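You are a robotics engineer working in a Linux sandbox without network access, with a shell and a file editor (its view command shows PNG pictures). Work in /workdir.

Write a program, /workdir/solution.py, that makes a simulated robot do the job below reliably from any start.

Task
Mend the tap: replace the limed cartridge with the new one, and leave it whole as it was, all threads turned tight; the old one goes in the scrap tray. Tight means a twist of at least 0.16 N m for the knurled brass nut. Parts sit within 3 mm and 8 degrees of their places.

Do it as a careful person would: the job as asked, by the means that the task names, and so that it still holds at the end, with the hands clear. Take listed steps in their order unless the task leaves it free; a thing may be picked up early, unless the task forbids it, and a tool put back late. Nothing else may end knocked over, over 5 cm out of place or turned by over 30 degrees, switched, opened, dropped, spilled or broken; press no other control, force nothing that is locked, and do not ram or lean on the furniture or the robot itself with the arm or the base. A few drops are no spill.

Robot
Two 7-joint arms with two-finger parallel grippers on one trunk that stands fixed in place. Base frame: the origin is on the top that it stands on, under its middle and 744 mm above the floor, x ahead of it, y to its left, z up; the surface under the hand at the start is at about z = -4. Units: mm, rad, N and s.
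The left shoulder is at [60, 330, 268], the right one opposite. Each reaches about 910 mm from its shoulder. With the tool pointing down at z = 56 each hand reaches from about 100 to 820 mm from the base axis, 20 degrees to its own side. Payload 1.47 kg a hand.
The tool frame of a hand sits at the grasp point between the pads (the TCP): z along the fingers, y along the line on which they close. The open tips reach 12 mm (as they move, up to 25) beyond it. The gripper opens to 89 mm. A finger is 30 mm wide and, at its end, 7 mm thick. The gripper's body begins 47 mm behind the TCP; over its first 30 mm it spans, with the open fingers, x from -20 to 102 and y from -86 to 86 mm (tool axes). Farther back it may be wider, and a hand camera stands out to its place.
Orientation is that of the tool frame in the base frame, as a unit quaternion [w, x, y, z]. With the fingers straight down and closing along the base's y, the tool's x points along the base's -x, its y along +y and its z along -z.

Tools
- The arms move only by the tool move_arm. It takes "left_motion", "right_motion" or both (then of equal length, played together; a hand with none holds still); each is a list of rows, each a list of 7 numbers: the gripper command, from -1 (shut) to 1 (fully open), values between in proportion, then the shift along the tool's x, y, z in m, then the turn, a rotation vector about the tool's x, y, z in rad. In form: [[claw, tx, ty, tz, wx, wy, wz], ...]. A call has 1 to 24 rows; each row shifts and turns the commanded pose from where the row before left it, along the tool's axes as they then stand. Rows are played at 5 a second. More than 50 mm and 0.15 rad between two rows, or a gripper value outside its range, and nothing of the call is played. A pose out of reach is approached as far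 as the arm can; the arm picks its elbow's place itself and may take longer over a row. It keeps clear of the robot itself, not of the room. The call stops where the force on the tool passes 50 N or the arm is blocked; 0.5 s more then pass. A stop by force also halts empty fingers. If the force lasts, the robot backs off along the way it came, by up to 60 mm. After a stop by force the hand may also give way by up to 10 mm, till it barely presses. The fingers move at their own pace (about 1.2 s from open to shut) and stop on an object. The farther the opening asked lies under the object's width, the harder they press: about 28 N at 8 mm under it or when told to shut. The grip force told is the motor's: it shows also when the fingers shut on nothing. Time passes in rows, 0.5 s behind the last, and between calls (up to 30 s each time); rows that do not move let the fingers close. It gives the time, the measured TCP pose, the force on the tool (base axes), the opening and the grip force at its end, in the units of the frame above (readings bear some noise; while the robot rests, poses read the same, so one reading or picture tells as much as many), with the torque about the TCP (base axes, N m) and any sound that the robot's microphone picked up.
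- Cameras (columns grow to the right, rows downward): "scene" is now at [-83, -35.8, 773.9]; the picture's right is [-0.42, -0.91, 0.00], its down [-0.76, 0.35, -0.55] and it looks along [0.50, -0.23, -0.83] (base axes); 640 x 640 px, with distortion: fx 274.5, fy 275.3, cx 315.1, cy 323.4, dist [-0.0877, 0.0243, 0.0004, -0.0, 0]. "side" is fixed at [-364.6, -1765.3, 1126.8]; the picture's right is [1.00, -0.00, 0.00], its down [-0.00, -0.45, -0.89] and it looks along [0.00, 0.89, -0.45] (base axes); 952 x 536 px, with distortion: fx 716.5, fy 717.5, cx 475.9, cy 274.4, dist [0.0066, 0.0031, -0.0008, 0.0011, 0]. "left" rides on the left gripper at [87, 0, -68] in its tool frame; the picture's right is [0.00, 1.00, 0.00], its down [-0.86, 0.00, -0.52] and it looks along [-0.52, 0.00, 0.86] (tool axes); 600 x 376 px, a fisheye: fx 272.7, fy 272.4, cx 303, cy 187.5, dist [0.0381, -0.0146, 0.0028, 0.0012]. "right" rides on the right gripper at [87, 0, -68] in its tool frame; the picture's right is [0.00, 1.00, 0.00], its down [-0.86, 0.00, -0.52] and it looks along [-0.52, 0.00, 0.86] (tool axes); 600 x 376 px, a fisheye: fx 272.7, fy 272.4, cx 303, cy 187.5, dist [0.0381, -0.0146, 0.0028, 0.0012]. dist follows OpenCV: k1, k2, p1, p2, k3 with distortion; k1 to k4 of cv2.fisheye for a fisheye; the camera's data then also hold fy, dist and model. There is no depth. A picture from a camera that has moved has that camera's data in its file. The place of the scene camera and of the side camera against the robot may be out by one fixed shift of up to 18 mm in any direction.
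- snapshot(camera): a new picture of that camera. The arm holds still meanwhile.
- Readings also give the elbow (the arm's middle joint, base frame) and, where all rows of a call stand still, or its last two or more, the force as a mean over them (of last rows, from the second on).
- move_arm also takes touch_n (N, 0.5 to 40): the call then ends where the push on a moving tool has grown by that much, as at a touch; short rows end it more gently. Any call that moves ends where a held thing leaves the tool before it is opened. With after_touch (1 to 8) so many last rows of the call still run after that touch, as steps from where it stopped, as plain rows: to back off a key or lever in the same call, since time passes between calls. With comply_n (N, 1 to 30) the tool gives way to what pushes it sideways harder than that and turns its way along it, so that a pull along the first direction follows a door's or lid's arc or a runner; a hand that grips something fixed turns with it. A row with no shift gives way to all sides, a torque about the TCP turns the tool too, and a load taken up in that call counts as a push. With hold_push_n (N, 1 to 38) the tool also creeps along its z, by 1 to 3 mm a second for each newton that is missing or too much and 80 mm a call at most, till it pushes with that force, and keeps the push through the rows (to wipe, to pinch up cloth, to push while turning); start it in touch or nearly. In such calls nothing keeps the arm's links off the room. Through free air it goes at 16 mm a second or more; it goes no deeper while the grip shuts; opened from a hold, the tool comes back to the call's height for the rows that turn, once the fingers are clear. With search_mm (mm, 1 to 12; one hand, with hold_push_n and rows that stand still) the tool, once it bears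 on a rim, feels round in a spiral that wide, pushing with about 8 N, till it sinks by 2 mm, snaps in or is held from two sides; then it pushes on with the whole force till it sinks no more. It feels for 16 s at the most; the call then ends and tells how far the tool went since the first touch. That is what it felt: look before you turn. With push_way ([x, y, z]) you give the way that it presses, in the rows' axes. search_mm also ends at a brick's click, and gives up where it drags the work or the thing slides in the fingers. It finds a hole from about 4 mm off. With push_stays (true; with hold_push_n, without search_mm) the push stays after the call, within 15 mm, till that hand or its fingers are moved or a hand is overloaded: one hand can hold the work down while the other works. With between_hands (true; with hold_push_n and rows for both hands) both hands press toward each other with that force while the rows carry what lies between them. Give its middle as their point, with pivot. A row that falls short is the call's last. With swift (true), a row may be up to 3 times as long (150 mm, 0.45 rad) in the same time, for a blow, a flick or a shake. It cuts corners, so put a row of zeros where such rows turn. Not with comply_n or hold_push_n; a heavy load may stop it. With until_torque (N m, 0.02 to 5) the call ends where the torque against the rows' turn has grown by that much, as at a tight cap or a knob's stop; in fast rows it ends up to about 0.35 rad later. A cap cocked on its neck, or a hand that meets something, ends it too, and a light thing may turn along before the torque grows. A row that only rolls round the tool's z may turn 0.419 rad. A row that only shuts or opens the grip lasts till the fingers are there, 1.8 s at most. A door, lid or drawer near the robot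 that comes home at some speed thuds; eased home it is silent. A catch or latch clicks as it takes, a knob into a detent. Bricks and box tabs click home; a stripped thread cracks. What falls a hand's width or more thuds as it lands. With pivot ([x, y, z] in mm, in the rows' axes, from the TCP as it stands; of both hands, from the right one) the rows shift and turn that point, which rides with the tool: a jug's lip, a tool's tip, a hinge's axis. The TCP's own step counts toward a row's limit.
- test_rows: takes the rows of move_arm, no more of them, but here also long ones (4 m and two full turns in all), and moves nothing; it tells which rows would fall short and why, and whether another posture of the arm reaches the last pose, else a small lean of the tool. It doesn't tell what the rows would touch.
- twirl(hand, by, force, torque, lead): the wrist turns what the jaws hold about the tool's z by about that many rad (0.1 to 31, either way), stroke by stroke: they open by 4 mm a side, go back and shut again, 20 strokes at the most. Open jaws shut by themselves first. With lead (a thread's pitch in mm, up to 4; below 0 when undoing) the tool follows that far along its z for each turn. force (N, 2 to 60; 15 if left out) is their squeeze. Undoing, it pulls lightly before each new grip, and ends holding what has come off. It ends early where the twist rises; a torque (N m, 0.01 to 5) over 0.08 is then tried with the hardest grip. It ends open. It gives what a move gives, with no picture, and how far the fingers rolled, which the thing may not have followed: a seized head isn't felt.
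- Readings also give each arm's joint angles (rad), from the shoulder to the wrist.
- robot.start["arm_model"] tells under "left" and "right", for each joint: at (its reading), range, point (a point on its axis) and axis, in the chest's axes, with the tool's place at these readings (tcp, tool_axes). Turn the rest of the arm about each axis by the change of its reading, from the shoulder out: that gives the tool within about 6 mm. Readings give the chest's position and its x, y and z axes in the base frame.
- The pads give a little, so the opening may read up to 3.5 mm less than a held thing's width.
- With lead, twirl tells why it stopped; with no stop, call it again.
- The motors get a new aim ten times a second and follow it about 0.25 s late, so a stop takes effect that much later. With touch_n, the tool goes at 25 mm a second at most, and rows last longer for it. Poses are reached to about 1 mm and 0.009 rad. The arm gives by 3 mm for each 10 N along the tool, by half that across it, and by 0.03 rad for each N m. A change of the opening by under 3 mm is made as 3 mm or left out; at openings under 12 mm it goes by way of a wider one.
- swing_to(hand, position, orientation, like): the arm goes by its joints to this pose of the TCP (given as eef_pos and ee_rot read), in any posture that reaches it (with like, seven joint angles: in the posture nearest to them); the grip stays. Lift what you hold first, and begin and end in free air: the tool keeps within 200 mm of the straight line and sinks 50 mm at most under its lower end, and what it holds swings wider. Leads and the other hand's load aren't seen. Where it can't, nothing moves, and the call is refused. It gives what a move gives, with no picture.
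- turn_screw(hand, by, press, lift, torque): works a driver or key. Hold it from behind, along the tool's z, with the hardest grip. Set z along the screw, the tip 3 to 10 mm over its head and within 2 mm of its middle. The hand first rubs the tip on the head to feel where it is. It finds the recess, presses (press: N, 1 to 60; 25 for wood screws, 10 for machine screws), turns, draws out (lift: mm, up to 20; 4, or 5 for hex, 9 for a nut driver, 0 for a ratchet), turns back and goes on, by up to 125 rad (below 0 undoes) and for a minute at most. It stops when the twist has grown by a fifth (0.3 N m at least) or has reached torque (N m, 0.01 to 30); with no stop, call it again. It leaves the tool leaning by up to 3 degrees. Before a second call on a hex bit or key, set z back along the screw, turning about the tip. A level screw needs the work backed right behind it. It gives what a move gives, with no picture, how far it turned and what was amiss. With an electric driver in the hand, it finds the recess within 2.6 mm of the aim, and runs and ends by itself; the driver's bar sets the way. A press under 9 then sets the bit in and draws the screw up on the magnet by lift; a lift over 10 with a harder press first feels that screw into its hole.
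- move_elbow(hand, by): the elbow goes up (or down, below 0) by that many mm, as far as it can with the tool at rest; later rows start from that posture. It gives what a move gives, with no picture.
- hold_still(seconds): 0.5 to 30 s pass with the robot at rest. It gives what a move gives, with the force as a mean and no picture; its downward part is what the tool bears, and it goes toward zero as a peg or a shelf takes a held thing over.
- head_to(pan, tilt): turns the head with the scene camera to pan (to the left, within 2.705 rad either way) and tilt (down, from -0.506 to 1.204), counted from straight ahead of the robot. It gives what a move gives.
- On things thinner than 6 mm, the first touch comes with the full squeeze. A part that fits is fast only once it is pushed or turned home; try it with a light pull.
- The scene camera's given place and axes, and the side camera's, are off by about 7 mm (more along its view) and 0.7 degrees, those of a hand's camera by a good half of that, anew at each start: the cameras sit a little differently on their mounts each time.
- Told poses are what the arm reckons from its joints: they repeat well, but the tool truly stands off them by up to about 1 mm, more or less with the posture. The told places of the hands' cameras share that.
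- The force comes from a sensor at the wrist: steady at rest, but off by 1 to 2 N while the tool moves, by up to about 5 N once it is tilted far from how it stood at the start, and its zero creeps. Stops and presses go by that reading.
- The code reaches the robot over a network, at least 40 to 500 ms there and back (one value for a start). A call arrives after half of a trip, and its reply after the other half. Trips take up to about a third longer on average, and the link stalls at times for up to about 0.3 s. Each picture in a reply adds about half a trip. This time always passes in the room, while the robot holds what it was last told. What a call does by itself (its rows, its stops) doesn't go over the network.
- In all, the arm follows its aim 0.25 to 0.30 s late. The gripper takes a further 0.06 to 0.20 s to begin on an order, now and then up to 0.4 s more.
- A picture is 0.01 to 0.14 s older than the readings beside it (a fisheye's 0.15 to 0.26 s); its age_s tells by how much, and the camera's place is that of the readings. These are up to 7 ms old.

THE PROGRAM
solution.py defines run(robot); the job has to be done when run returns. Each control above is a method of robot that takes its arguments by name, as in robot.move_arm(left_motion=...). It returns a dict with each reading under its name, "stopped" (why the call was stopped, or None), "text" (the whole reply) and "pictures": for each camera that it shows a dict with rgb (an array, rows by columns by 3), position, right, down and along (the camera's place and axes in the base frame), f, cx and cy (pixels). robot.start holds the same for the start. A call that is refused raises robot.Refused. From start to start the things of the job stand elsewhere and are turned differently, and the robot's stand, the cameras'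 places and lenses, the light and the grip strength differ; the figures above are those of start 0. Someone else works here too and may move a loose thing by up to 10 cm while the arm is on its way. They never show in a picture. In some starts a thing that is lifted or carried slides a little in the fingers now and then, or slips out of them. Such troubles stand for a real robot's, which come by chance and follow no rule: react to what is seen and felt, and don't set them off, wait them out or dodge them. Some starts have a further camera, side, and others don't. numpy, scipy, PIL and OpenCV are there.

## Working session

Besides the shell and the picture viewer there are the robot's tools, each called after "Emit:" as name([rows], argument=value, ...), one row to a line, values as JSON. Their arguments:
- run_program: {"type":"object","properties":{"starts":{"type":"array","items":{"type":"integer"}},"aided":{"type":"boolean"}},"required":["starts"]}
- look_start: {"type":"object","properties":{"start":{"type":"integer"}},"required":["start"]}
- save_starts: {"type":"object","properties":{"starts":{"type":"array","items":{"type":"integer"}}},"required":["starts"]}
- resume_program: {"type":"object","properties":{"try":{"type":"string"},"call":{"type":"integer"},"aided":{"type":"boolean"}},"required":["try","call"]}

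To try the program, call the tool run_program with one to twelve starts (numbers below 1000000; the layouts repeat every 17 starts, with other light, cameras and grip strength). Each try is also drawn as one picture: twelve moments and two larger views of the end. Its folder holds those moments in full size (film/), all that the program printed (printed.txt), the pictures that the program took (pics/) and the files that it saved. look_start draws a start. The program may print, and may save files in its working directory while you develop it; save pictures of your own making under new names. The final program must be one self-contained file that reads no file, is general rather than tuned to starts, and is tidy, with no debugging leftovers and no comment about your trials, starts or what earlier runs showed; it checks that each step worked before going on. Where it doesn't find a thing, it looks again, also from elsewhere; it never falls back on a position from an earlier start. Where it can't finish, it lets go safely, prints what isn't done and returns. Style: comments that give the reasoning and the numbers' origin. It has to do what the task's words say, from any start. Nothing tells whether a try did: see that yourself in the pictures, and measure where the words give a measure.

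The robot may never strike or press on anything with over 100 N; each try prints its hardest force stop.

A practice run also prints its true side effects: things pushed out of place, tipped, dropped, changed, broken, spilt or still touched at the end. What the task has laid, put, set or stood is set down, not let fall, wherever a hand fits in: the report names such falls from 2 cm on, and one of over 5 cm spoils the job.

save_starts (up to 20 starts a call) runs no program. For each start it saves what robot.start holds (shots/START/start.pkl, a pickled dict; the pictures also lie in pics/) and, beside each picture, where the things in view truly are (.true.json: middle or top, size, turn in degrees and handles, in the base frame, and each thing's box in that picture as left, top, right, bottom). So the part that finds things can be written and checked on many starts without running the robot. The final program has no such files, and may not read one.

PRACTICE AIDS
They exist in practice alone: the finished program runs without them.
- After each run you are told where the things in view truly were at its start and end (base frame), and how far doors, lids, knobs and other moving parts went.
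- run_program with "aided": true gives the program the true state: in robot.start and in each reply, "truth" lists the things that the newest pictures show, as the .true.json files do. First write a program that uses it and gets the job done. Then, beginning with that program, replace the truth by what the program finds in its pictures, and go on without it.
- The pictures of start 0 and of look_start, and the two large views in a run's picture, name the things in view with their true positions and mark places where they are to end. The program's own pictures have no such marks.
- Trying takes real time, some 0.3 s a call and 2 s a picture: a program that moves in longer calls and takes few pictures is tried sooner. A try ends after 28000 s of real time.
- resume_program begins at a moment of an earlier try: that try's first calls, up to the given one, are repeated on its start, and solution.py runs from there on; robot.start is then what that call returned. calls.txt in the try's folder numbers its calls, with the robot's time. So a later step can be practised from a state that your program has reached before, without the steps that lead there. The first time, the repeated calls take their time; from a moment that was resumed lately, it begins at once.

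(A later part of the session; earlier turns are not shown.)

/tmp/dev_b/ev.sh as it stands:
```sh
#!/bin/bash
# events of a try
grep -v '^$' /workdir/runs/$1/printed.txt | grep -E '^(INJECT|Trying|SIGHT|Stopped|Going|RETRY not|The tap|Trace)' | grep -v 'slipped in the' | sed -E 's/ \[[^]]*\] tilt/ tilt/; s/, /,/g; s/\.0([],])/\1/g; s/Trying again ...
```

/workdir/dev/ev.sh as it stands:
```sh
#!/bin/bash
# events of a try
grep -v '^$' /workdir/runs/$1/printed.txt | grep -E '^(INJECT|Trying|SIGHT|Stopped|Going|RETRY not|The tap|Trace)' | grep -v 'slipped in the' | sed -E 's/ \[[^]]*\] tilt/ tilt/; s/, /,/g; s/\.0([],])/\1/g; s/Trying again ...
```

```bash
cd /workdir; sed -n 296,345p dev/p3.py; grep -v '^$' runs/047_start67/printed.txt | grep -n -E 'body|ring|HOME|TOUCH' | cut -c1-250 | head -70
```

```text
        hand, part = self.hand, self.hand.load
        if hand.force[2] > -6:
            hand.shift(UP * 5)
        if hand.force[2] < -6:
            hand.relax()
            hand.release()
            raise Trouble(f"the {part.name} does not come off the tap")
        self.go_over(hand.pos, hand.axes)
        hand.say('off', part, 'body') #D

    def take_off(self, part):
        bench = self.bench
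        if part in (bench.lever, bench.cover):
            self.pop_off(part)
        elif part is bench.nut:
            self.unscrew(part)
        elif part is bench.ring:
            self.seize(part, self.tap_axes(np.clip(self.hand.twist(), -1.5, 1.5)))
        else:
            self.twist_out(part)
        self.lift_clear()

    # ------------------------------------------------------------ setting down and picking up

    def set_down(self, pos, axes):
        """From over the place, and gently from the height of the tallest loose thing on."""
        hand, part = self.hand, self.hand.load
        hand.go(pos + UP * 85, axes, step=25)
        hand.creep(pos + UP * 12, axes)
        if not hand.touch_down(90, step=2):
            raise Trouble(f"the {part.name} found nothing to stand on")
        hand.say('down', part) #D
        hand.release()
        hand.go(hand.pos - axes[:, 2] * (part.height - part.tips + 25), step=20, within=15)

    def park(self, part):
        """Set a part down on the mat, at a place that a look shows to be free."""
        hand, bench = self.hand, self.bench
        for last_choice in (False, False, True):
            pos, axes = self.reachable(bench.parking_poses(hand, self.other),
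                                       f"there is no room on the mat for the {part.name}")
            bench.used.append(flat(pos) + UP * bench.tap[2])
            self.go_over(pos, axes)
            points = np.vstack([hand.load_points(), *finger_points(part.gape)])
            if last_choice or self.way_is_free(self.look(), pos + points @ axes.T):
                break
        self.set_down(pos, axes)

    def tray_pose(self):
        """The tool's pose for setting its load in the tray; at the ends of the arm's reach it leans."""
9:POP t 62.0 r [246.0, -82.8, 164.6] yaw -177 F [0.2, -0.3, -0.6] M [-0.01, 0.01, 0.0] w 31.9  | lever [217.0, -83.0, 150.0] y-89.0 t0 in [-29.0, -1.0, 14.7] | body [222.0, -83.0, 51.0] y-89.0 t0 in [-23.8, -0.4, 113.6] ['heard: pop']
10:off t 64.1 r [246.4, -82.3, 203.0] yaw -177 F [0.3, -0.1, -0.3] M [-0.04, 0.01, 0.0] w 31.9  | lever [217.0, -83.0, 189.0] y-89.0 t0 in [-29.4, -0.5, 14.1] | body [222.0, -83.0, 51.0] y-89.0 t0 in [-24.1, 0.2, 152.0] []
18:POP t 128.5 r [246.1, -83.0, 120.2] yaw -148 F [0.2, 0.2, -0.5] M [-0.02, -0.02, 0.0] w 55.7  | cover [247.0, -83.0, 111.0] y-89.0 t0 in [0.7, 0.5, 9.2] | body [221.0, -84.0, 51.0] y-89.0 t0 in [-22.1, -12.2, 69.2] ['heard: pop']
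19:off t 131.2 r [246.6, -82.6, 207.5] yaw -148 F [0.0, -0.2, -0.2] M [0.04, -0.05, -0.01] w 55.7  | cover [247.0, -82.0, 198.0] y-89.0 t0 in [0.6, -0.3, 9.5] | body [221.0, -84.0, 51.0] y-89.0 t0 in [-22.9, -12.0, 156.5] []
26:off t 194.8 r [95.4, -29.4, 214.4] yaw 178 F [0.0, -0.4, -0.2] M [0.01, -0.01, -0.02] w 54.7  | cover [99.0, -30.0, 203.0] y88.0 t90 in [5.8, 0.5, 10.4] | body [221.0, -84.0, 51.0] y-89.0 t0 in [157.9, 50.1, 134.2] []
34:off t 263.5 r [309.8, 151.5, 213.5] yaw 120 F [-0.3, -0.5, -0.8] M [0.02, -0.03, -0.02] w 53.5  | cover [306.0, 158.0, 202.0] y30.0 t90 in [-2.6, -0.0, 13.5] | body [221.0, -84.0, 51.0] y-89.0 t0 in [209.6, 193.8, 91.0] []
47:off t 392.8 r [247.3, -82.8, 200.3] yaw -1 F [-0.2, -0.1, -0.8] M [0.01, -0.03, 0.0] w 45.6  | nut [250.0, -83.0, 195.0] y104.0 t1 in [-2.7, -0.2, 5.3] | body [223.0, -84.0, 55.0] y-87.0 t4 in [24.3, -2.0, 145.3] []
49:take t 419.1 r [247.9, -80.9, 130.2] yaw -41 F [1.6, 2.4, -0.1] M [0.04, -0.02, 0.03] w 30.0  | ring [247.0, -80.0, 114.0] y-87.0 t1 in [1.2, 0.1, 16.2] []
50:Trying again: the ring does not come off the tap.
51:RETRY t 427.4 r [248.2, -80.0, 130.4] yaw -41 F [0.4, 0.0, -0.1] M [0.02, 0.01, 0.0] w 48.5  | ring [247.0, -81.0, 114.0] y-87.0 t2 in [0.2, -1.6, 16.4] []
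52:SIGHT ring pic 34 merit 0.65 [246.6, -80.8, 109.5] tilt 0 err [-0.4, 0.2, 1.0] truetilt 2
53:take t 458.0 r [248.4, -81.7, 135.6] yaw 147 F [-0.4, 0.2, 0.2] M [0.0, -0.03, 0.0] w 28.8  | ring [247.0, -80.0, 114.0] y-87.0 t2 in [-2.1, -0.6, 21.6] []
54:off t 460.3 r [248.2, -81.7, 201.5] yaw 147 F [0.3, 0.5, -0.6] M [-0.05, 0.06, 0.0] w 28.8  | ring [247.0, -80.0, 180.0] y-87.0 t2 in [-1.9, -0.7, 21.5] | body [222.0, -85.0, 55.0] y-87.0 t4 in [-20.1, 17.4, 146.5] []
55:INJECT ring [21.0, 218.0, 132.0]
56:Trying again: the ring slipped in the fingers.
57:RETRY t 467.3 r [264.7, 137.1, 141.2] yaw 123 F [-0.1, 0.3, -0.5] M [-0.02, 0.01, 0.01] w 0.0  | ring [277.0, 149.0, 15.0] y-107.0 t0 in [-3.1, -16.3, 126.3] []
58:SIGHT ring pic 39 merit 0.87 [277.9, 149.0, 9.5] tilt 0 err [0.9, -0.0, 0.0] truetilt 0
60:twist t 507.4 r [247.3, -81.7, 124.7] yaw 158 F [2.2, 3.6, -3.2] M [-0.17, -0.02, -0.19] w 29.5  | limed cartridge [245.0, -81.0, 115.0] y-58.0 t3 in [-2.4, 0.1, 9.7] | body [223.0, -85.0, 55.0] y-87.0 t4 in [-21.5, 11.7, 69.7] []
61:twist t 508.7 r [247.7, -82.2, 127.5] yaw -173 F [1.2, 2.6, -3.2] M [-0.05, -0.05, -0.15] w 29.5  | limed cartridge [246.0, -83.0, 118.0] y-30.0 t2 in [-1.8, 0.5, 9.5] | body [223.0, -85.0, 56.0] y-87.0 t3 in [-25.0, -0.5, 71.5] []
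62:twist t 510.1 r [247.9, -82.0, 130.1] yaw -145 F [2.0, 3.8, -5.1] M [0.07, -0.1, -0.15] w 29.5  | limed cartridge [246.0, -83.0, 121.0] y-1.0 t2 in [-2.1, -0.3, 9.1] | body [223.0, -85.0, 56.0] y-87.0 t3 in [-22.0, -12.2, 74.1] []
63:twist t 511.5 r [247.6, -81.4, 133.1] yaw -116 F [0.9, 4.4, -4.2] M [0.05, -0.01, -0.25] w 29.5  | limed cartridge [247.0, -83.0, 124.0] y27.0 t2 in [-1.7, 0.2, 9.1] | body [223.0, -85.0, 56.0] y-87.0 t3 in [-13.8, -20.4, 77.2] []
65:twist t 525.2 r [247.3, -81.7, 124.5] yaw 158 F [2.3, 4.4, -5.1] M [-0.01, -0.08, -0.21] w 30.0  | limed cartridge [245.0, -81.0, 125.0] y55.0 t2 in [-2.4, 0.2, -0.5] | body [223.0, -85.0, 55.0] y-87.0 t4 in [-21.7, 12.1, 69.4] []
66:twist t 526.6 r [247.7, -81.4, 127.4] yaw -173 F [1.0, 2.7, -1.5] M [0.16, -0.06, -0.06] w 29.5  | limed cartridge [246.0, -82.0, 128.0] y84.0 t2 in [-1.8, 0.4, -0.6] | body [223.0, -85.0, 55.0] y-87.0 t4 in [-25.3, 0.8, 72.3] []
67:twist t 528.0 r [247.7, -81.1, 129.9] yaw -144 F [-0.3, 4.5, -2.2] M [0.13, 0.01, -0.1] w 29.5  | limed cartridge [247.0, -82.0, 131.0] y113.0 t2 in [-1.1, 0.3, -1.1] | body [223.0, -85.0, 55.0] y-87.0 t4 in [-22.4, -10.9, 74.9] []
68:twist t 529.4 r [247.5, -80.9, 132.8] yaw -115 F [-0.1, 5.0, -3.2] M [0.23, 0.02, -0.03] w 29.5  | limed cartridge [247.0, -83.0, 134.0] y142.0 t2 in [-2.1, 0.5, -1.2] | body [223.0, -85.0, 55.0] y-87.0 t4 in [-14.7, -20.3, 77.7] []
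69:twist t 530.7 r [247.3, -82.3, 137.3] yaw -87 F [-0.8, 0.8, 0.0] M [0.04, 0.02, -0.01] w 29.5  | limed cartridge [248.0, -84.0, 138.0] y170.0 t2 in [-1.7, 0.6, -0.7] | body [223.0, -85.0, 55.0] y-87.0 t4 in [-1.5, -23.9, 82.4] []
70:twist t 532.1 r [247.4, -82.2, 140.0] yaw -59 F [0.1, -0.1, -0.5] M [0.01, 0.03, 0.0] w 29.5  | limed cartridge [249.0, -83.0, 141.0] y-161.0 t2 in [-1.5, 0.9, -1.0] | body [223.0, -85.0, 55.0] y-87.0 t4 in [10.3, -22.0, 85.1] []
71:twist t 533.5 r [247.5, -82.1, 143.1] yaw -30 F [-0.1, 0.3, -0.6] M [-0.05, 0.0, -0.01] w 29.5  | limed cartridge [249.0, -83.0, 144.0] y-133.0 t2 in [-1.7, -0.0, -0.9] | body [223.0, -85.0, 55.0] y-87.0 t4 in [19.8, -14.7, 88.1] []
72:off t 535.4 r [247.4, -82.5, 165.6] yaw -30 F [0.2, 0.3, -0.9] M [-0.06, 0.05, -0.01] w 29.5  | limed cartridge [249.0, -83.0, 166.0] y-133.0 t2 in [-1.6, 0.4, -0.4] | body [223.0, -85.0, 55.0] y-87.0 t4 in [19.9, -14.2, 110.6] []
78:off t 602.3 r [288.3, -106.9, 141.8] yaw 127 F [0.2, 0.1, -0.8] M [-0.01, 0.01, -0.01] w 78.7  | limed cartridge [288.0, -107.0, 135.0] y127.0 t92 in [-0.1, 0.3, 6.8] | body [223.0, -85.0, 55.0] y-87.0 t4 in [-56.3, 39.4, 86.9] []
89:TOUCH new cartridge gap 26.3 off [0. 0. 0.] t 698.0 r [247.2, -81.9, 156.3] yaw -93 F [-0.4, 0.6, 0.8] M [0.06, 0.04, 0.0] w 17.5  | new cartridge [247.0, -81.0, 135.0] y-134.0 t0 in [0.9, -0.0, 21.3] []
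94:HOME new cartridge 3.5 t 728.8 r [246.9, -77.5, 175.7] yaw -116 F [-3.9, 0.5, 25.4] M [0.01, 0.2, -0.03] w 0.0  | new cartridge [247.0, -79.0, 112.0] y-157.0 t4 in [-1.9, 0.7, 63.7] []
99:twist t 790.9 r [248.0, -81.5, 138.7] yaw 158 F [2.8, 3.7, -4.4] M [-0.11, 0.07, -0.17] w 17.5  | new cartridge [245.0, -81.0, 115.0] y-130.0 t4 in [-3.1, 0.5, 23.7] | body [223.0, -85.0, 56.0] y-87.0 t4 in [-22.3, 11.8, 82.7] []
100:twist t 792.3 r [247.7, -81.2, 141.1] yaw -173 F [2.6, 2.9, -4.4] M [-0.05, 0.03, -0.14] w 18.0  | new cartridge [245.0, -82.0, 117.0] y-106.0 t4 in [-2.8, 0.2, 24.1] | body [222.0, -86.0, 56.0] y-87.0 t3 in [-26.2, 0.9, 85.1] []
102:twist t 802.8 r [247.2, -81.5, 142.3] yaw 158 F [-0.1, 0.6, -2.1] M [0.06, 0.07, -0.04] w 18.0  | new cartridge [246.0, -81.0, 118.0] y-77.0 t3 in [-1.2, 0.0, 24.3] | body [223.0, -85.0, 55.0] y-87.0 t4 in [-21.0, 12.3, 87.3] []
103:twist t 804.1 r [247.3, -81.2, 145.2] yaw -173 F [0.0, 2.3, -4.4] M [0.02, -0.01, -0.11] w 18.0  | new cartridge [245.0, -82.0, 121.0] y-55.0 t4 in [-2.4, 0.5, 24.2] | body [223.0, -86.0, 55.0] y-87.0 t4 in [-24.7, 1.7, 90.2] []
104:twist t 805.5 r [248.0, -82.1, 147.7] yaw -145 F [2.3, 2.8, -6.6] M [0.01, 0.01, -0.16] w 17.5  | new cartridge [246.0, -83.0, 123.0] y-43.0 t3 in [-2.2, -0.4, 24.7] | body [223.0, -86.0, 56.0] y-87.0 t3 in [-22.7, -11.2, 91.7] []
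105:twist t 806.8 r [246.9, -81.6, 149.7] yaw -116 F [-2.8, 2.0, -3.7] M [0.0, 0.08, -0.2] w 18.0  | new cartridge [246.0, -84.0, 125.0] y-26.0 t3 in [-2.5, 0.2, 24.7] | body [223.0, -86.0, 56.0] y-87.0 t3 in [-14.1, -19.7, 93.7] []
106:twist t 808.3 r [247.0, -82.4, 152.1] yaw -87 F [-1.0, 3.3, -5.7] M [0.05, 0.1, -0.3] w 17.5  | new cartridge [247.0, -84.0, 128.0] y-16.0 t4 in [-1.7, 0.1, 24.1] | body [223.0, -86.0, 55.0] y-87.0 t4 in [-3.0, -23.6, 97.2] []
107:twist t 809.7 r [247.4, -81.9, 155.6] yaw -58 F [-1.8, -0.6, -1.4] M [-0.01, 0.14, -0.02] w 17.5  | new cartridge [248.0, -84.0, 131.0] y12.0 t4 in [-2.2, -0.5, 24.6] | body [223.0, -86.0, 55.0] y-87.0 t4 in [9.1, -22.5, 100.7] []
108:twist t 811.0 r [247.4, -82.2, 158.4] yaw -30 F [0.1, -0.1, -2.3] M [0.01, 0.07, -0.01] w 17.5  | new cartridge [249.0, -83.0, 134.0] y40.0 t5 in [-1.9, 0.0, 24.4] | body [223.0, -85.0, 55.0] y-87.0 t4 in [19.3, -14.8, 103.5] []
109:off t 813.9 r [247.6, -81.9, 181.9] yaw -30 F [-0.4, 0.1, -1.0] M [-0.05, 0.0, 0.0] w 17.5  | new cartridge [249.0, -83.0, 157.0] y40.0 t5 in [-1.9, -0.3, 24.9] | body [223.0, -85.0, 55.0] y-87.0 t4 in [19.2, -15.2, 127.0] []
111:TOUCH new cartridge gap 29.5 off [0. 0. 0.] t 821.9 r [247.7, -81.7, 159.5] yaw -41 F [-0.6, -0.4, -0.3] M [0.03, 0.03, 0.0] w 17.5  | new cartridge [249.0, -83.0, 135.0] y29.0 t4 in [-1.7, -0.2, 24.5] []
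116:HOME new cartridge 4.2 t 847.3 r [246.5, -74.8, 176.4] yaw -64 F [-2.2, 2.9, 24.3] M [-0.08, 0.11, 0.01] w 0.0  | new cartridge [247.0, -80.0, 113.0] y7.0 t3 in [-5.0, -2.8, 63.4] []
121:twist t 908.6 r [247.2, -81.4, 137.5] yaw 159 F [0.9, 3.9, -5.3] M [0.04, -0.05, -0.13] w 18.0  | new cartridge [246.0, -81.0, 115.0] y33.0 t4 in [-1.3, 0.0, 22.5] | body [223.0, -86.0, 55.0] y-87.0 t4 in [-20.9, 12.9, 82.5] []
122:twist t 910.0 r [247.6, -81.7, 139.9] yaw -173 F [1.0, 1.2, -3.7] M [-0.27, 0.16, -0.17] w 17.5  | new cartridge [246.0, -82.0, 117.0] y51.0 t4 in [-1.6, -0.1, 22.9] | body [223.0, -86.0, 56.0] y-87.0 t3 in [-24.7, 0.6, 84.0] []
123:twist t 911.4 r [247.4, -82.4, 142.9] yaw -144 F [0.2, 1.5, -4.2] M [-0.06, 0.01, -0.14] w 17.5  | new cartridge [246.0, -83.0, 120.0] y77.0 t2 in [-1.4, -0.4, 22.9] | body [223.0, -86.0, 56.0] y-87.0 t3 in [-21.7, -11.4, 86.9] []
125:twist t 922.5 r [246.8, -82.0, 145.1] yaw 158 F [1.5, 3.5, -4.8] M [0.13, -0.05, -0.03] w 18.0  | new cartridge [246.0, -81.0, 121.0] y105.0 t3 in [-1.1, -0.6, 24.1] | body [223.0, -86.0, 55.0] y-87.0 t4 in [-20.6, 12.6, 90.1] []
126:twist t 923.8 r [246.8, -81.9, 147.6] yaw -173 F [-0.9, 4.3, -3.6] M [0.19, 0.05, -0.04] w 18.0  | new cartridge [245.0, -82.0, 124.0] y132.0 t3 in [-1.8, 0.0, 23.6] | body [223.0, -86.0, 55.0] y-87.0 t4 in [-24.2, 1.6, 92.6] []
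127:twist t 925.2 r [247.1, -82.0, 150.5] yaw -144 F [-0.6, 2.2, -2.8] M [0.1, 0.09, 0.03] w 18.0  | new cartridge [246.0, -83.0, 127.0] y161.0 t3 in [-1.5, 0.3, 23.5] | body [223.0, -86.0, 55.0] y-87.0 t4 in [-22.1, -10.2, 95.5] []
128:twist t 926.5 r [246.9, -82.0, 153.9] yaw -116 F [0.1, 0.6, -2.8] M [0.09, 0.08, 0.0] w 18.0  | new cartridge [246.0, -83.0, 130.0] y-171.0 t3 in [-1.4, -0.3, 23.9] | body [223.0, -86.0, 55.0] y-87.0 t4 in [-14.3, -19.3, 99.0] []
129:twist t 927.9 r [247.2, -82.1, 156.9] yaw -87 F [-0.4, 0.2, -1.1] M [0.07, 0.04, 0.0] w 18.0  | new cartridge [247.0, -83.0, 133.0] y-142.0 t3 in [-1.0, -0.2, 23.9] | body [223.0, -86.0, 55.0] y-87.0 t4 in [-3.0, -24.0, 102.0] []
130:twist t 929.3 r [246.7, -82.5, 160.6] yaw -58 F [0.1, 0.0, -0.4] M [0.04, 0.05, -0.01] w 18.0  | new cartridge [247.0, -84.0, 137.0] y-113.0 t3 in [-1.5, -0.5, 23.6] | body [223.0, -86.0, 55.0] y-87.0 t4 in [9.2, -21.8, 105.7] []
131:off t 931.2 r [246.8, -82.7, 183.6] yaw -58 F [-0.3, 0.0, -0.6] M [0.05, -0.01, 0.0] w 18.0  | new cartridge [247.0, -84.0, 160.0] y-113.0 t3 in [-1.3, -0.5, 23.6] | body [223.0, -86.0, 55.0] y-87.0 t4 in [9.1, -22.0, 128.6] []
137:off t 992.4 r [249.5, -91.7, 153.8] yaw 105 F [-0.3, -0.3, -0.7] M [0.09, -0.01, -0.02] w 29.3  | new cartridge [252.0, -102.0, 140.0] y-130.0 t82 in [13.1, 0.3, 11.4] | body [223.0, -86.0, 55.0] y-87.0 t4 in [7.4, 24.3, 99.3] []
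150:TOUCH new cartridge gap 27.2 off [0. 0. 0.] t 1090.7 r [247.3, -81.6, 157.2] yaw -41 F [-0.5, 1.0, 0.4] M [0.08, 0.07, 0.0] w 17.5  | new cartridge [248.0, -82.0, 136.0] y-120.0 t1 in [-0.7, 0.0, 21.2] []
156:HOME new cartridge 4.3 t 1116.2 r [249.0, -77.3, 176.5] yaw -69 F [-3.6, 0.4, 24.7] M [0.01, 0.19, -0.03] w 0.0  | new cartridge [248.0, -79.0, 113.0] y-149.0 t4 in [-2.0, -2.7, 63.4] []
161:twist t 1176.4 r [246.9, -81.4, 139.1] yaw 158 F [1.3, 2.4, -4.4] M [0.03, 0.16, -0.14] w 17.5  | new cartridge [245.0, -81.0, 115.0] y-124.0 t4 in [-1.9, 0.4, 24.1] | body [223.0, -86.0, 55.0] y-87.0 t4 in [-20.4, 13.5, 84.1] []
162:twist t 1177.8 r [246.7, -81.3, 142.1] yaw -173 F [1.4, 3.4, -5.3] M [0.05, 0.15, -0.22] w 18.0  | new cartridge [245.0, -82.0, 117.0] y-101.0 t4 in [-1.8, 0.5, 25.1] | body [223.0, -86.0, 55.0] y-87.0 t4 in [-24.1, 1.9, 87.1] []
164:twist t 1190.3 r [248.0, -81.9, 144.1] yaw 158 F [0.6, 1.1, -2.6] M [0.08, 0.0, -0.06] w 17.5  | new cartridge [245.0, -81.0, 119.0] y-73.0 t4 in [-3.1, 0.4, 25.1] | body [223.0, -86.0, 55.0] y-87.0 t4 in [-21.4, 13.4, 89.1] []
165:twist t 1191.7 r [247.8, -82.5, 146.1] yaw -173 F [1.1, 1.6, -5.5] M [-0.04, 0.12, -0.1] w 17.5  | new cartridge [246.0, -83.0, 121.0] y-65.0 t4 in [-1.8, 0.2, 25.1] | body [223.0, -86.0, 56.0] y-87.0 t3 in [-25.0, 0.3, 90.1] []
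166:twist t 1193.0 r [248.0, -81.6, 149.2] yaw -144 F [0.0, 3.8, -4.3] M [0.11, 0.05, -0.15] w 17.3  | new cartridge [246.0, -83.0, 124.0] y-39.0 t3 in [-2.5, 0.0, 25.2] | body [223.0, -86.0, 55.0] y-87.0 t4 in [-23.1, -10.8, 94.2] []
167:twist t 1194.4 r [247.9, -81.0, 152.4] yaw -116 F [-1.6, 3.7, -2.9] M [0.31, 0.13, -0.06] w 17.5  | new cartridge [247.0, -83.0, 127.0] y-12.0 t3 in [-2.3, 0.1, 25.4] | body [223.0, -86.0, 55.0] y-87.0 t4 in [-15.7, -20.0, 97.4] []
168:twist t 1195.7 r [247.5, -81.2, 155.5] yaw -87 F [-3.1, 2.2, -0.9] M [0.2, 0.2, -0.07] w 17.5  | new cartridge [248.0, -84.0, 130.0] y17.0 t3 in [-2.9, 0.5, 25.5] | body [223.0, -86.0, 55.0] y-87.0 t4 in [-3.8, -24.3, 100.6] []
169:twist t 1197.1 r [247.7, -82.0, 158.5] yaw -58 F [-2.7, 1.3, -1.7] M [0.17, 0.16, -0.02] w 17.5  | new cartridge [249.0, -84.0, 133.0] y46.0 t4 in [-2.5, 0.1, 25.5] | body [223.0, -86.0, 55.0] y-87.0 t4 in [9.1, -23.1, 103.5] []
170:off t 1200.0 r [247.5, -82.0, 182.3] yaw -59 F [0.3, 0.1, -0.5] M [0.05, 0.08, -0.01] w 17.5  | new cartridge [249.0, -84.0, 157.0] y45.0 t4 in [-2.5, 0.1, 25.3] | body [223.0, -86.0, 55.0] y-87.0 t4 in [9.3, -23.6, 127.2] []
172:TOUCH new cartridge gap 27.5 off [0. 0. 0.] t 1208.9 r [247.3, -81.4, 157.5] yaw -59 F [-0.2, 1.1, 0.1] M [0.06, 0.03, 0.02] w 17.5  | new cartridge [249.0, -83.0, 132.0] y45.0 t4 in [-2.2, 0.7, 25.5] []
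178:HOME new cartridge 4.2 t 1234.9 r [247.6, -74.9, 176.4] yaw -87 F [-4.4, 1.8, 24.2] M [-0.07, 0.17, -0.03] w 0.0  | new cartridge [248.0, -80.0, 113.0] y17.0 t3 in [-5.6, -0.4, 63.4] []
183:twist t 1299.4 r [247.1, -81.5, 137.8] yaw 158 F [0.0, 0.8, -1.6] M [-0.02, 0.02, -0.07] w 17.5  | new cartridge [247.0, -81.0, 115.0] y46.0 t3 in [-0.3, -0.5, 22.8] | body [223.0, -86.0, 55.0] y-87.0 t4 in [-20.9, 13.1, 82.8] []
184:twist t 1300.7 r [247.2, -82.2, 140.1] yaw -173 F [-1.6, 2.3, -3.6] M [-0.15, 0.15, -0.19] w 18.0  | new cartridge [246.0, -82.0, 117.0] y74.0 t2 in [-1.1, -0.4, 23.1] | body [223.0, -86.0, 55.0] y-87.0 t4 in [-24.1, 0.6, 85.2] []
```

```bash
cd /workdir; ls runs/047_start67 runs/047_start61; dev/ev.sh 047_start61; grep -n -i -E 'force|stop' runs/047_start61/calls.txt | cut -c1-220 | head
```

```text
runs/047_start61:
001.pkl
002.pkl
003.pkl
004.pkl
005.pkl
006.pkl
007.pkl
008.pkl
009.pkl
010.pkl
011.pkl
012.pkl
013.pkl
014.pkl
015.pkl
016.pkl
017.pkl
018.pkl
019.pkl
020.pkl
021.pkl
022.pkl
023.pkl
024.pkl
025.pkl
026.pkl
027.pkl
028.pkl
029.pkl
030.pkl
031.pkl
032.pkl
033.pkl
034.pkl
035.pkl
036.pkl
037.pkl
038.pkl
039.pkl
040.pkl
041.pkl
042.pkl
043.pkl
044.pkl
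045.pkl
046.pkl
047.pkl
048.pkl
049.pkl
050.pkl
051.pkl
052.pkl
053.pkl
054.pkl
055.pkl
056.pkl
057.pkl
058.pkl
059.pkl
060.pkl
061.pkl
062.pkl
063.pkl
064.pkl
065.pkl
066.pkl
067.pkl
068.pkl
069.pkl
070.pkl
071.pkl
072.pkl
073.pkl
074.pkl
075.pkl
076.pkl
077.pkl
078.pkl
079.pkl
080.pkl
081.pkl
082.pkl
083.pkl
084.pkl
085.pkl
086.pkl
087.pkl
088.pkl
089.pkl
090.pkl
091.pkl
092.pkl
093.pkl
094.pkl
095.pkl
096.pkl
097.pkl
098.pkl
099.pkl
100.pkl
101.pkl
102.pkl
103.pkl
104.pkl
105.pkl
106.pkl
107.pkl
108.pkl
109.pkl
110.pkl
111.pkl
112.pkl
113.pkl
114.pkl
115.pkl
116.pkl
117.pkl
118.pkl
119.pkl
120.pkl
121.pkl
122.pkl
123.pkl
124.pkl
125.pkl
126.pkl
127.pkl
128.pkl
129.pkl
130.pkl
131.pkl
132.pkl
133.pkl
134.pkl
135.pkl
136.pkl
137.pkl
138.pkl
139.pkl
140.pkl
141.pkl
142.pkl
143.pkl
144.pkl
145.pkl
146.pkl
147.pkl
148.pkl
149.pkl
150.pkl
151.pkl
152.pkl
153.pkl
154.pkl
155.pkl
156.pkl
157.pkl
158.pkl
159.pkl
160.pkl
161.pkl
162.pkl
163.pkl
164.pkl
165.pkl
166.pkl
167.pkl
168.pkl
169.pkl
170.pkl
171.pkl
172.pkl
173.pkl
174.pkl
175.pkl
176.pkl
177.pkl
178.pkl
179.pkl
180.pkl
181.pkl
182.pkl
183.pkl
184.pkl
185.pkl
186.pkl
187.pkl
188.pkl
189.pkl
190.pkl
191.pkl
192.pkl
193.pkl
194.pkl
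195.pkl
196.pkl
197.pkl
198.pkl
199.pkl
200.pkl
201.pkl
202.pkl
203.pkl
204.pkl
205.pkl
206.pkl
207.pkl
208.pkl
209.pkl
210.pkl
211.pkl
212.pkl
213.pkl
214.pkl
215.pkl
216.pkl
217.pkl
218.pkl
219.pkl
220.pkl
221.pkl
222.pkl
223.pkl
224.pkl
225.pkl
226.pkl
227.pkl
228.pkl
229.pkl
230.pkl
231.pkl
232.pkl
233.pkl
234.pkl
235.pkl
236.pkl
calls.txt
film
film.png
joints.txt
pics
printed.txt
solution.py

runs/047_start67:
001.pkl
002.pkl
003.pkl
004.pkl
005.pkl
006.pkl
007.pkl
008.pkl
009.pkl
010.pkl
011.pkl
012.pkl
013.pkl
014.pkl
015.pkl
016.pkl
017.pkl
018.pkl
019.pkl
020.pkl
021.pkl
022.pkl
023.pkl
024.pkl
025.pkl
026.pkl
027.pkl
028.pkl
029.pkl
030.pkl
031.pkl
032.pkl
033.pkl
034.pkl
035.pkl
036.pkl
037.pkl
038.pkl
039.pkl
040.pkl
041.pkl
042.pkl
043.pkl
044.pkl
045.pkl
046.pkl
047.pkl
048.pkl
049.pkl
050.pkl
051.pkl
052.pkl
053.pkl
054.pkl
055.pkl
056.pkl
057.pkl
058.pkl
059.pkl
060.pkl
061.pkl
062.pkl
063.pkl
064.pkl
065.pkl
066.pkl
067.pkl
068.pkl
069.pkl
070.pkl
071.pkl
072.pkl
073.pkl
074.pkl
075.pkl
076.pkl
077.pkl
078.pkl
079.pkl
080.pkl
081.pkl
082.pkl
083.pkl
084.pkl
085.pkl
086.pkl
087.pkl
088.pkl
089.pkl
090.pkl
091.pkl
092.pkl
093.pkl
094.pkl
095.pkl
096.pkl
097.pkl
098.pkl
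099.pkl
100.pkl
101.pkl
102.pkl
103.pkl
104.pkl
105.pkl
106.pkl
107.pkl
108.pkl
109.pkl
110.pkl
calls.txt
film
film.png
joints.txt
pics
printed.txt
solution.py
INJECT lever [-3,141,135]
  s lever pic 11 0.77 tilt 13 err [0.6,-0.8,-0.6] truetilt 13 dyaw 0.0
INJECT cover [48,177,197]
  s cover pic 15 0.61 tilt 180 err [0.3,-1.1,-0.5] truetilt 180
  s cover pic 20 0.37 tilt 90 err [-9.9,-0.2,-6] truetilt 149
  s cover pic 24 0.38 tilt 0 err [-16.2,-2.2,-10.5] truetilt 149
  s cover pic 28 0.31 tilt 90 err [24.3,-311.5,6] truetilt 149
the cover is nowhere to be seen.
  s cover pic 32 0.34 tilt 90 err [51.2,125.7,-6] truetilt 149
  s cover pic 36 0.37 tilt 0 err [-17,-1.7,-10.5] truetilt 149
  s cover pic 40 0.30 tilt 90 err [180.6,-194,14] truetilt 149
the cover is nowhere to be seen.
  s cover pic 44 0.36 tilt 90 err [-9.4,-0.7,-6] truetilt 149
  s cover pic 48 0.37 tilt 0 err [-16.3,-2.5,-10.5] truetilt 149
  s cover pic 52 0.28 tilt 0 err [144.9,-185.5,75.7] truetilt 149
the cover is nowhere to be seen.
  s cover pic 56 0.36 tilt 90 err [-7.6,-0,-6] truetilt 149
  s cover pic 60 0.40 tilt 90 err [-53.8,1.1,-6] truetilt 149
  s cover pic 64 0.40 tilt 119 err [160.2,-153.2,-6.4] truetilt 149
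the hand can't get at the cover.
  s cover pic 68 0.41 tilt 22 err [-17.2,4.7,-15.5] truetilt 149
  s cover pic 72 0.40 tilt 0 err [-16.9,-2.9,-10.5] truetilt 149
  s cover pic 76 0.31 tilt 90 err [24.6,-310.6,6] truetilt 149
the cover is nowhere to be seen.
  s cover pic 80 0.40 tilt 0 err [-18.3,-4.3,-10.5] truetilt 149
  s cover pic 84 0.37 tilt 90 err [276.2,-223.5,6] truetilt 149
  s cover pic 88 0.37 tilt 0 err [-16.6,-3.4,-10.5] truetilt 149
  s cover pic 92 0.29 tilt 35 err [129.2,-184.3,94.6] truetilt 149
the cover is nowhere to be seen.
  s cover pic 96 0.36 tilt 90 err [-10.7,-3.7,-6] truetilt 149
  s cover pic 100 0.39 tilt 0 err [-16.9,-2,-10.5] truetilt 149
  s cover pic 104 0.36 tilt 90 err [-10.9,-4,-6] truetilt 149
  s cover pic 108 0.27 tilt 0 err [144.7,-184.7,75.1] truetilt 149
the cover is nowhere to be seen.
  s cover pic 112 0.35 tilt 90 err [-11,-3.1,-6] truetilt 149
  s cover pic 116 0.40 tilt 90 err [-53.5,1.2,-6] truetilt 149
  s cover pic 120 0.38 tilt 118 err [158.9,-146.9,1] truetilt 149
the fingers did not get hold of the cover.
  s cover pic 124 0.42 tilt 20 err [-14.1,2.2,-12.5] truetilt 148
  s cover pic 128 0.41 tilt 0 err [-16.8,-3.2,-10.5] truetilt 148
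  s cover pic 132 0.28 tilt 34 err [128.7,-184,94.9] truetilt 148
the cover is nowhere to be seen.
  s cover pic 136 0.40 tilt 90 err [24.9,1.8,6] truetilt 148
  s cover pic 140 0.39 tilt 118 err [159.9,-149,-1.6] truetilt 148
the fingers did not get hold of the cover.
  s cover pic 144 0.39 tilt 90 err [24.9,2.2,6] truetilt 149
  s cover pic 148 0.40 tilt 0 err [-16.8,-4.1,-10.5] truetilt 149
  s cover pic 152 0.29 tilt 0 err [145.3,-186.4,75.8] truetilt 149
the cover is nowhere to be seen.
  s cover pic 156 0.42 tilt 21 err [-17.6,5.1,-16.4] truetilt 149
  s cover pic 160 0.37 tilt 90 err [-10.6,-4.1,-6] truetilt 149
  s cover pic 164 0.39 tilt 90 err [-53.4,1.8,-6] truetilt 149
  s cover pic 168 0.36 tilt 90 err [-11.6,-4.5,-6] truetilt 149
  s cover pic 172 0.27 tilt 0 err [146.6,-191.2,84.9] truetilt 149
the cover is nowhere to be seen.
  s cover pic 176 0.41 tilt 119 err [160.1,-152.3,-4.6] truetilt 149
  s cover pic 180 0.40 tilt 23 err [-19.5,6.6,-16.9] truetilt 149
  s cover pic 185 0.69 tilt 180 err [0.8,-1.3,-0.5] truetilt 180
  s cover pic 190 0.62 tilt 90 err [1,-2,-1] truetilt 90
  s cover pic 195 0.65 tilt 90 err [1.1,-1.9,0] truetilt 90
  s cover pic 200 0.86 tilt 0 err [0.5,-1.2,-0.5] truetilt 0
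INJECT nut [81,160,59]
  s nut pic 205 0.89 tilt 0 err [0.6,-1.5,-0.5] truetilt 0
INJECT new [92,30,173]
  s new pic 214 0.79 tilt 0 err [-0.8,-0.7,-0.3] truetilt 0
the right arm was stopped: stopped in row 1 (right hand): the force on the tool passed its limit at 50 N (the readings are from af
  s new pic 220 0.58 tilt 0 err [0.3,-0.6,0.1] truetilt 1
INJECT ring [-80,180,167]
  s ring pic 226 0.82 tilt 0 err [0.7,-1,0] truetilt 0
The tap is mended and whole,and the limed is in the scrap tray.
```

```bash
cd /workdir; grep -v '^$' runs/047_start67/printed.txt | sed -n '1,48p' | cut -c1-230; sed -n 290,297p dev/p3.py
```

```text
CAL [256.49842812 -82.61870285   7.        ] 0.0211583827061324 [-1.36278363e-03 -7.89582319e-04 -5.37408589e-03  1.44348136e+00
 -2.49884024e+00  1.01253074e-01] 636 0.5696541505436299 [246.44280746 -82.50269626 124.70645948]
CAL [256.49549077 -82.62098906   9.52486757] 0.021107970307852685 [-1.37139456e-03 -8.18046576e-04 -5.34100681e-03  1.44283652e+00
 -1.19792812e+00 -2.05412146e+00] 638 0.573588413599067 [246.38594655 -82.36318724 127.26810014]
SIGHT scrap tray pic 6 merit 0.85 [211.3, -232.8, 9.5] tilt 0 err [-0.7, 0.2, 0.0] truetilt 0
SIGHT new cartridge pic 6 merit 0.83 [322.2, -279.1, 9.5] tilt 0 err [-0.8, -0.1, 0.7] truetilt 0
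take t 59.1 r [246.2, -82.6, 155.8] yaw -177 F [1.0, -2.0, 0.5] M [-0.07, -0.02, 0.01] w 31.9  | lever [217.0, -83.0, 142.0] y-89.0 t0 in [-29.2, -0.9, 13.9] []
  EVENT t 62.0 r [246.0, -82.8, 164.6] yaw -177 F [0.2, -0.3, -0.6] M [-0.01, 0.01, 0.0] w 31.9  ['heard: pop']
POP t 62.0 r [246.0, -82.8, 164.6] yaw -177 F [0.2, -0.3, -0.6] M [-0.01, 0.01, 0.0] w 31.9  | lever [217.0, -83.0, 150.0] y-89.0 t0 in [-29.0, -1.0, 14.7] | body [222.0, -83.0, 51.0] y-89.0 t0 in [-23.8, -0.4, 113.6] ['heard: pop
off t 64.1 r [246.4, -82.3, 203.0] yaw -177 F [0.3, -0.1, -0.3] M [-0.04, 0.01, 0.0] w 31.9  | lever [217.0, -83.0, 189.0] y-89.0 t0 in [-29.4, -0.5, 14.1] | body [222.0, -83.0, 51.0] y-89.0 t0 in [-24.1, 0.2, 152.0] []
INJECT lever [17.0, 140.0, 134.0]
Trying again: the lever slipped in the fingers.
RETRY t 70.5 r [260.9, 57.3, 143.4] yaw -174 F [0.0, -0.3, 0.3] M [0.01, 0.0, 0.01] w 0.0  | lever [264.0, 60.0, 18.0] y-87.0 t13 in [-24.9, -2.6, 122.9] []
SIGHT lever pic 11 merit 0.74 [295.1, 62.0, 13.0] tilt 13 err [-0.4, 0.1, 0.4] truetilt 13 dyaw 0.5
take t 118.9 r [246.7, -82.8, 111.4] yaw -59 F [-2.2, -2.4, 1.4] M [0.0, -0.05, 0.0] w 55.7  | cover [247.0, -83.0, 101.0] y-89.0 t0 in [-0.3, 0.2, 10.4] []
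take t 127.5 r [246.2, -82.9, 111.1] yaw -148 F [0.0, 0.0, 0.5] M [-0.01, 0.0, 0.0] w 55.7  | cover [247.0, -83.0, 101.0] y-89.0 t0 in [0.6, 0.5, 10.1] []
  EVENT t 128.5 r [246.1, -83.0, 120.2] yaw -148 F [0.2, 0.2, -0.5] M [-0.02, -0.02, 0.0] w 55.7  ['heard: pop']
POP t 128.5 r [246.1, -83.0, 120.2] yaw -148 F [0.2, 0.2, -0.5] M [-0.02, -0.02, 0.0] w 55.7  | cover [247.0, -83.0, 111.0] y-89.0 t0 in [0.7, 0.5, 9.2] | body [221.0, -84.0, 51.0] y-89.0 t0 in [-22.1, -12.2, 69.2] ['heard: pop']
off t 131.2 r [246.6, -82.6, 207.5] yaw -148 F [0.0, -0.2, -0.2] M [0.04, -0.05, -0.01] w 55.7  | cover [247.0, -82.0, 198.0] y-89.0 t0 in [0.6, -0.3, 9.5] | body [221.0, -84.0, 51.0] y-89.0 t0 in [-22.9, -12.0, 156.5] []
INJECT cover [30.0, 120.0, 198.0]
Trying again: the cover slipped in the fingers.
RETRY t 135.8 r [274.1, 37.6, 207.3] yaw -144 F [0.1, 0.0, -0.1] M [0.0, -0.04, 0.0] w 0.0  | cover [97.0, -29.0, 25.0] y88.0 t90 in [-182.4, -50.3, 182.2] []
SIGHT cover pic 15 merit 0.54 [118.3, -30.3, 24.0] tilt 90 err [-0.7, -0.7, -1.0] truetilt 90
SIGHT cover pic 19 merit 0.56 [117.1, -30.3, 24.0] tilt 90 err [-1.9, -0.3, -1.0] truetilt 90
take t 191.7 r [94.2, -29.2, 35.9] yaw 178 F [-0.2, 0.1, 0.5] M [-0.05, -0.03, 0.0] w 54.7  | cover [97.0, -29.0, 25.0] y88.0 t90 in [4.9, -0.2, 10.1] []
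off t 194.8 r [95.4, -29.4, 214.4] yaw 178 F [0.0, -0.4, -0.2] M [0.01, -0.01, -0.02] w 54.7  | cover [99.0, -30.0, 203.0] y88.0 t90 in [5.8, 0.5, 10.4] | body [221.0, -84.0, 51.0] y-89.0 t0 in [157.9, 50.1, 134.2] []
UNWIND [-0.953 -1.002  1.477  1.792  1.197  1.559  1.429] [302.1 158.9 214.2]
UNWOUND [-0.656 -0.175  1.772  1.972  0.188  1.141  2.086] [242.6 116.6 234.5]
down t 213.6 r [300.8, 159.3, 47.9] yaw 120 F [0.0, 0.1, 0.3] M [0.03, -0.01, -0.01] w 54.7  | cover [302.0, 156.0, 37.0] y30.0 t90 in [5.5, 0.6, 10.0] []
UNWIND [-1.018 -0.405  1.934  1.883  0.412  1.138  1.71 ] [312.9 119.3 205.3]
UNWOUND [ 0.927  0.052  0.258  1.995 -0.005  1.098  2.126] [242.2 117.1 223.5]
SIGHT cover pic 24 merit 0.67 [295.2, 177.4, 36.0] tilt 90 err [1.2, 0.4, 0.0] truetilt 90
take t 260.4 r [310.0, 151.8, 47.0] yaw 120 F [-0.3, -0.2, 0.2] M [-0.04, -0.06, -0.02] w 53.5  | cover [306.0, 159.0, 36.0] y30.0 t90 in [-3.4, -0.2, 13.3] []
off t 263.5 r [309.8, 151.5, 213.5] yaw 120 F [-0.3, -0.5, -0.8] M [0.02, -0.03, -0.02] w 53.5  | cover [306.0, 158.0, 202.0] y30.0 t90 in [-2.6, -0.0, 13.5] | body [221.0, -84.0, 51.0] y-89.0 t0 in [209.6, 193.8, 91.0] []
down t 280.9 r [330.8, -190.5, 41.9] yaw 81 F [-0.1, 0.3, 1.6] M [-0.02, 0.0, 0.04] w 53.5  | cover [329.0, -201.0, 34.0] y-23.0 t5 in [-2.2, 0.2, 13.1] []
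SIGHT cover pic 29 merit 0.83 [329.9, -199.2, 9.5] tilt 0 err [0.9, -0.2, 0.5] truetilt 0
take t 319.4 r [247.4, -82.7, 110.8] yaw 107 F [0.1, 0.3, 0.3] M [-0.02, -0.04, 0.0] w 45.6  | nut [246.0, -77.0, 104.0] y-87.0 t4 in [-5.8, -0.3, 6.8] []
stroke t 323.7 r [242.4, -82.6, 114.0] yaw 0 F [-10.8, 3.6, 1.7] M [-0.33, 0.23, 0.0] w 45.1  | nut [247.0, -82.0, 108.0] y164.0 t1 in [-4.7, 0.7, 5.9] []
take t 335.1 r [247.5, -82.2, 111.9] yaw 107 F [0.2, 0.1, 0.2] M [-0.02, 0.02, 0.0] w 46.8  | nut [247.0, -79.0, 106.0] y164.0 t4 in [-3.2, -0.5, 5.9] []
stroke t 339.3 r [245.4, -83.3, 114.6] yaw -1 F [-4.0, 2.4, -1.9] M [-0.26, 0.25, -0.01] w 46.8  | nut [247.0, -83.0, 109.0] y58.0 t1 in [-1.7, 0.4, 5.6] []
take t 351.7 r [247.5, -82.7, 112.8] yaw 107 F [-0.4, 0.3, 0.2] M [0.0, -0.05, 0.0] w 46.1  | nut [247.0, -79.0, 107.0] y57.0 t4 in [-3.7, -0.6, 5.8] []
stroke t 355.8 r [245.0, -82.6, 115.6] yaw -1 F [-9.1, 3.2, 0.1] M [-0.17, 0.33, -0.03] w 45.6  | nut [247.0, -83.0, 110.0] y-46.0 t2 in [-2.0, -0.3, 5.6] []
take t 367.6 r [247.8, -82.2, 115.0] yaw 107 F [0.0, 0.1, 0.3] M [-0.01, -0.02, -0.01] w 46.8  | nut [247.0, -79.0, 109.0] y-46.0 t4 in [-3.3, -0.2, 6.0] []
stroke t 371.7 r [245.2, -82.9, 117.4] yaw 0 F [-3.6, 2.4, -2.4] M [-0.2, 0.28, 0.0] w 46.8  | nut [247.0, -83.0, 112.0] y-153.0 t2 in [-1.9, -0.0, 5.4] []
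take t 384.3 r [247.6, -82.6, 116.3] yaw 107 F [3.3, -1.3, 0.1] M [-0.03, 0.08, 0.03] w 46.3  | nut [247.0, -79.0, 110.0] y-154.0 t4 in [-3.6, -0.4, 6.3] []
stroke t 389.4 r [245.3, -81.7, 119.0] yaw -1 F [-5.5, 4.5, -1.4] M [0.08, 0.13, 0.01] w 45.6  | nut [248.0, -82.0, 113.0] y105.0 t1 in [-2.7, -0.3, 6.0] []
off t 392.8 r [247.3, -82.8, 200.3] yaw -1 F [-0.2, -0.1, -0.8] M [0.01, -0.03, 0.0] w 45.6  | nut [250.0, -83.0, 195.0] y104.0 t1 in [-2.7, -0.2, 5.3] | body [223.0, -84.0, 55.0] y-87.0 t4 in [24.3, -2.0, 145.3] []
down t 404.9 r [163.5, 94.2, 33.7] yaw -14 F [-0.3, 0.1, 0.9] M [0.03, 0.05, 0.0] w 45.6  | nut [166.0, 94.0, 28.0] y92.0 t2 in [-2.2, 0.4, 5.8] []
            else:
                raise Trouble(f"the {cartridge.name} does not come out")
            hand.relax()

    def lift_clear(self):
        """Lift the load off the tap. Were the tap hanging on, its weight would show within a few mm."""
        hand, part = self.hand, self.hand.load
        if hand.force[2] > -6:
```

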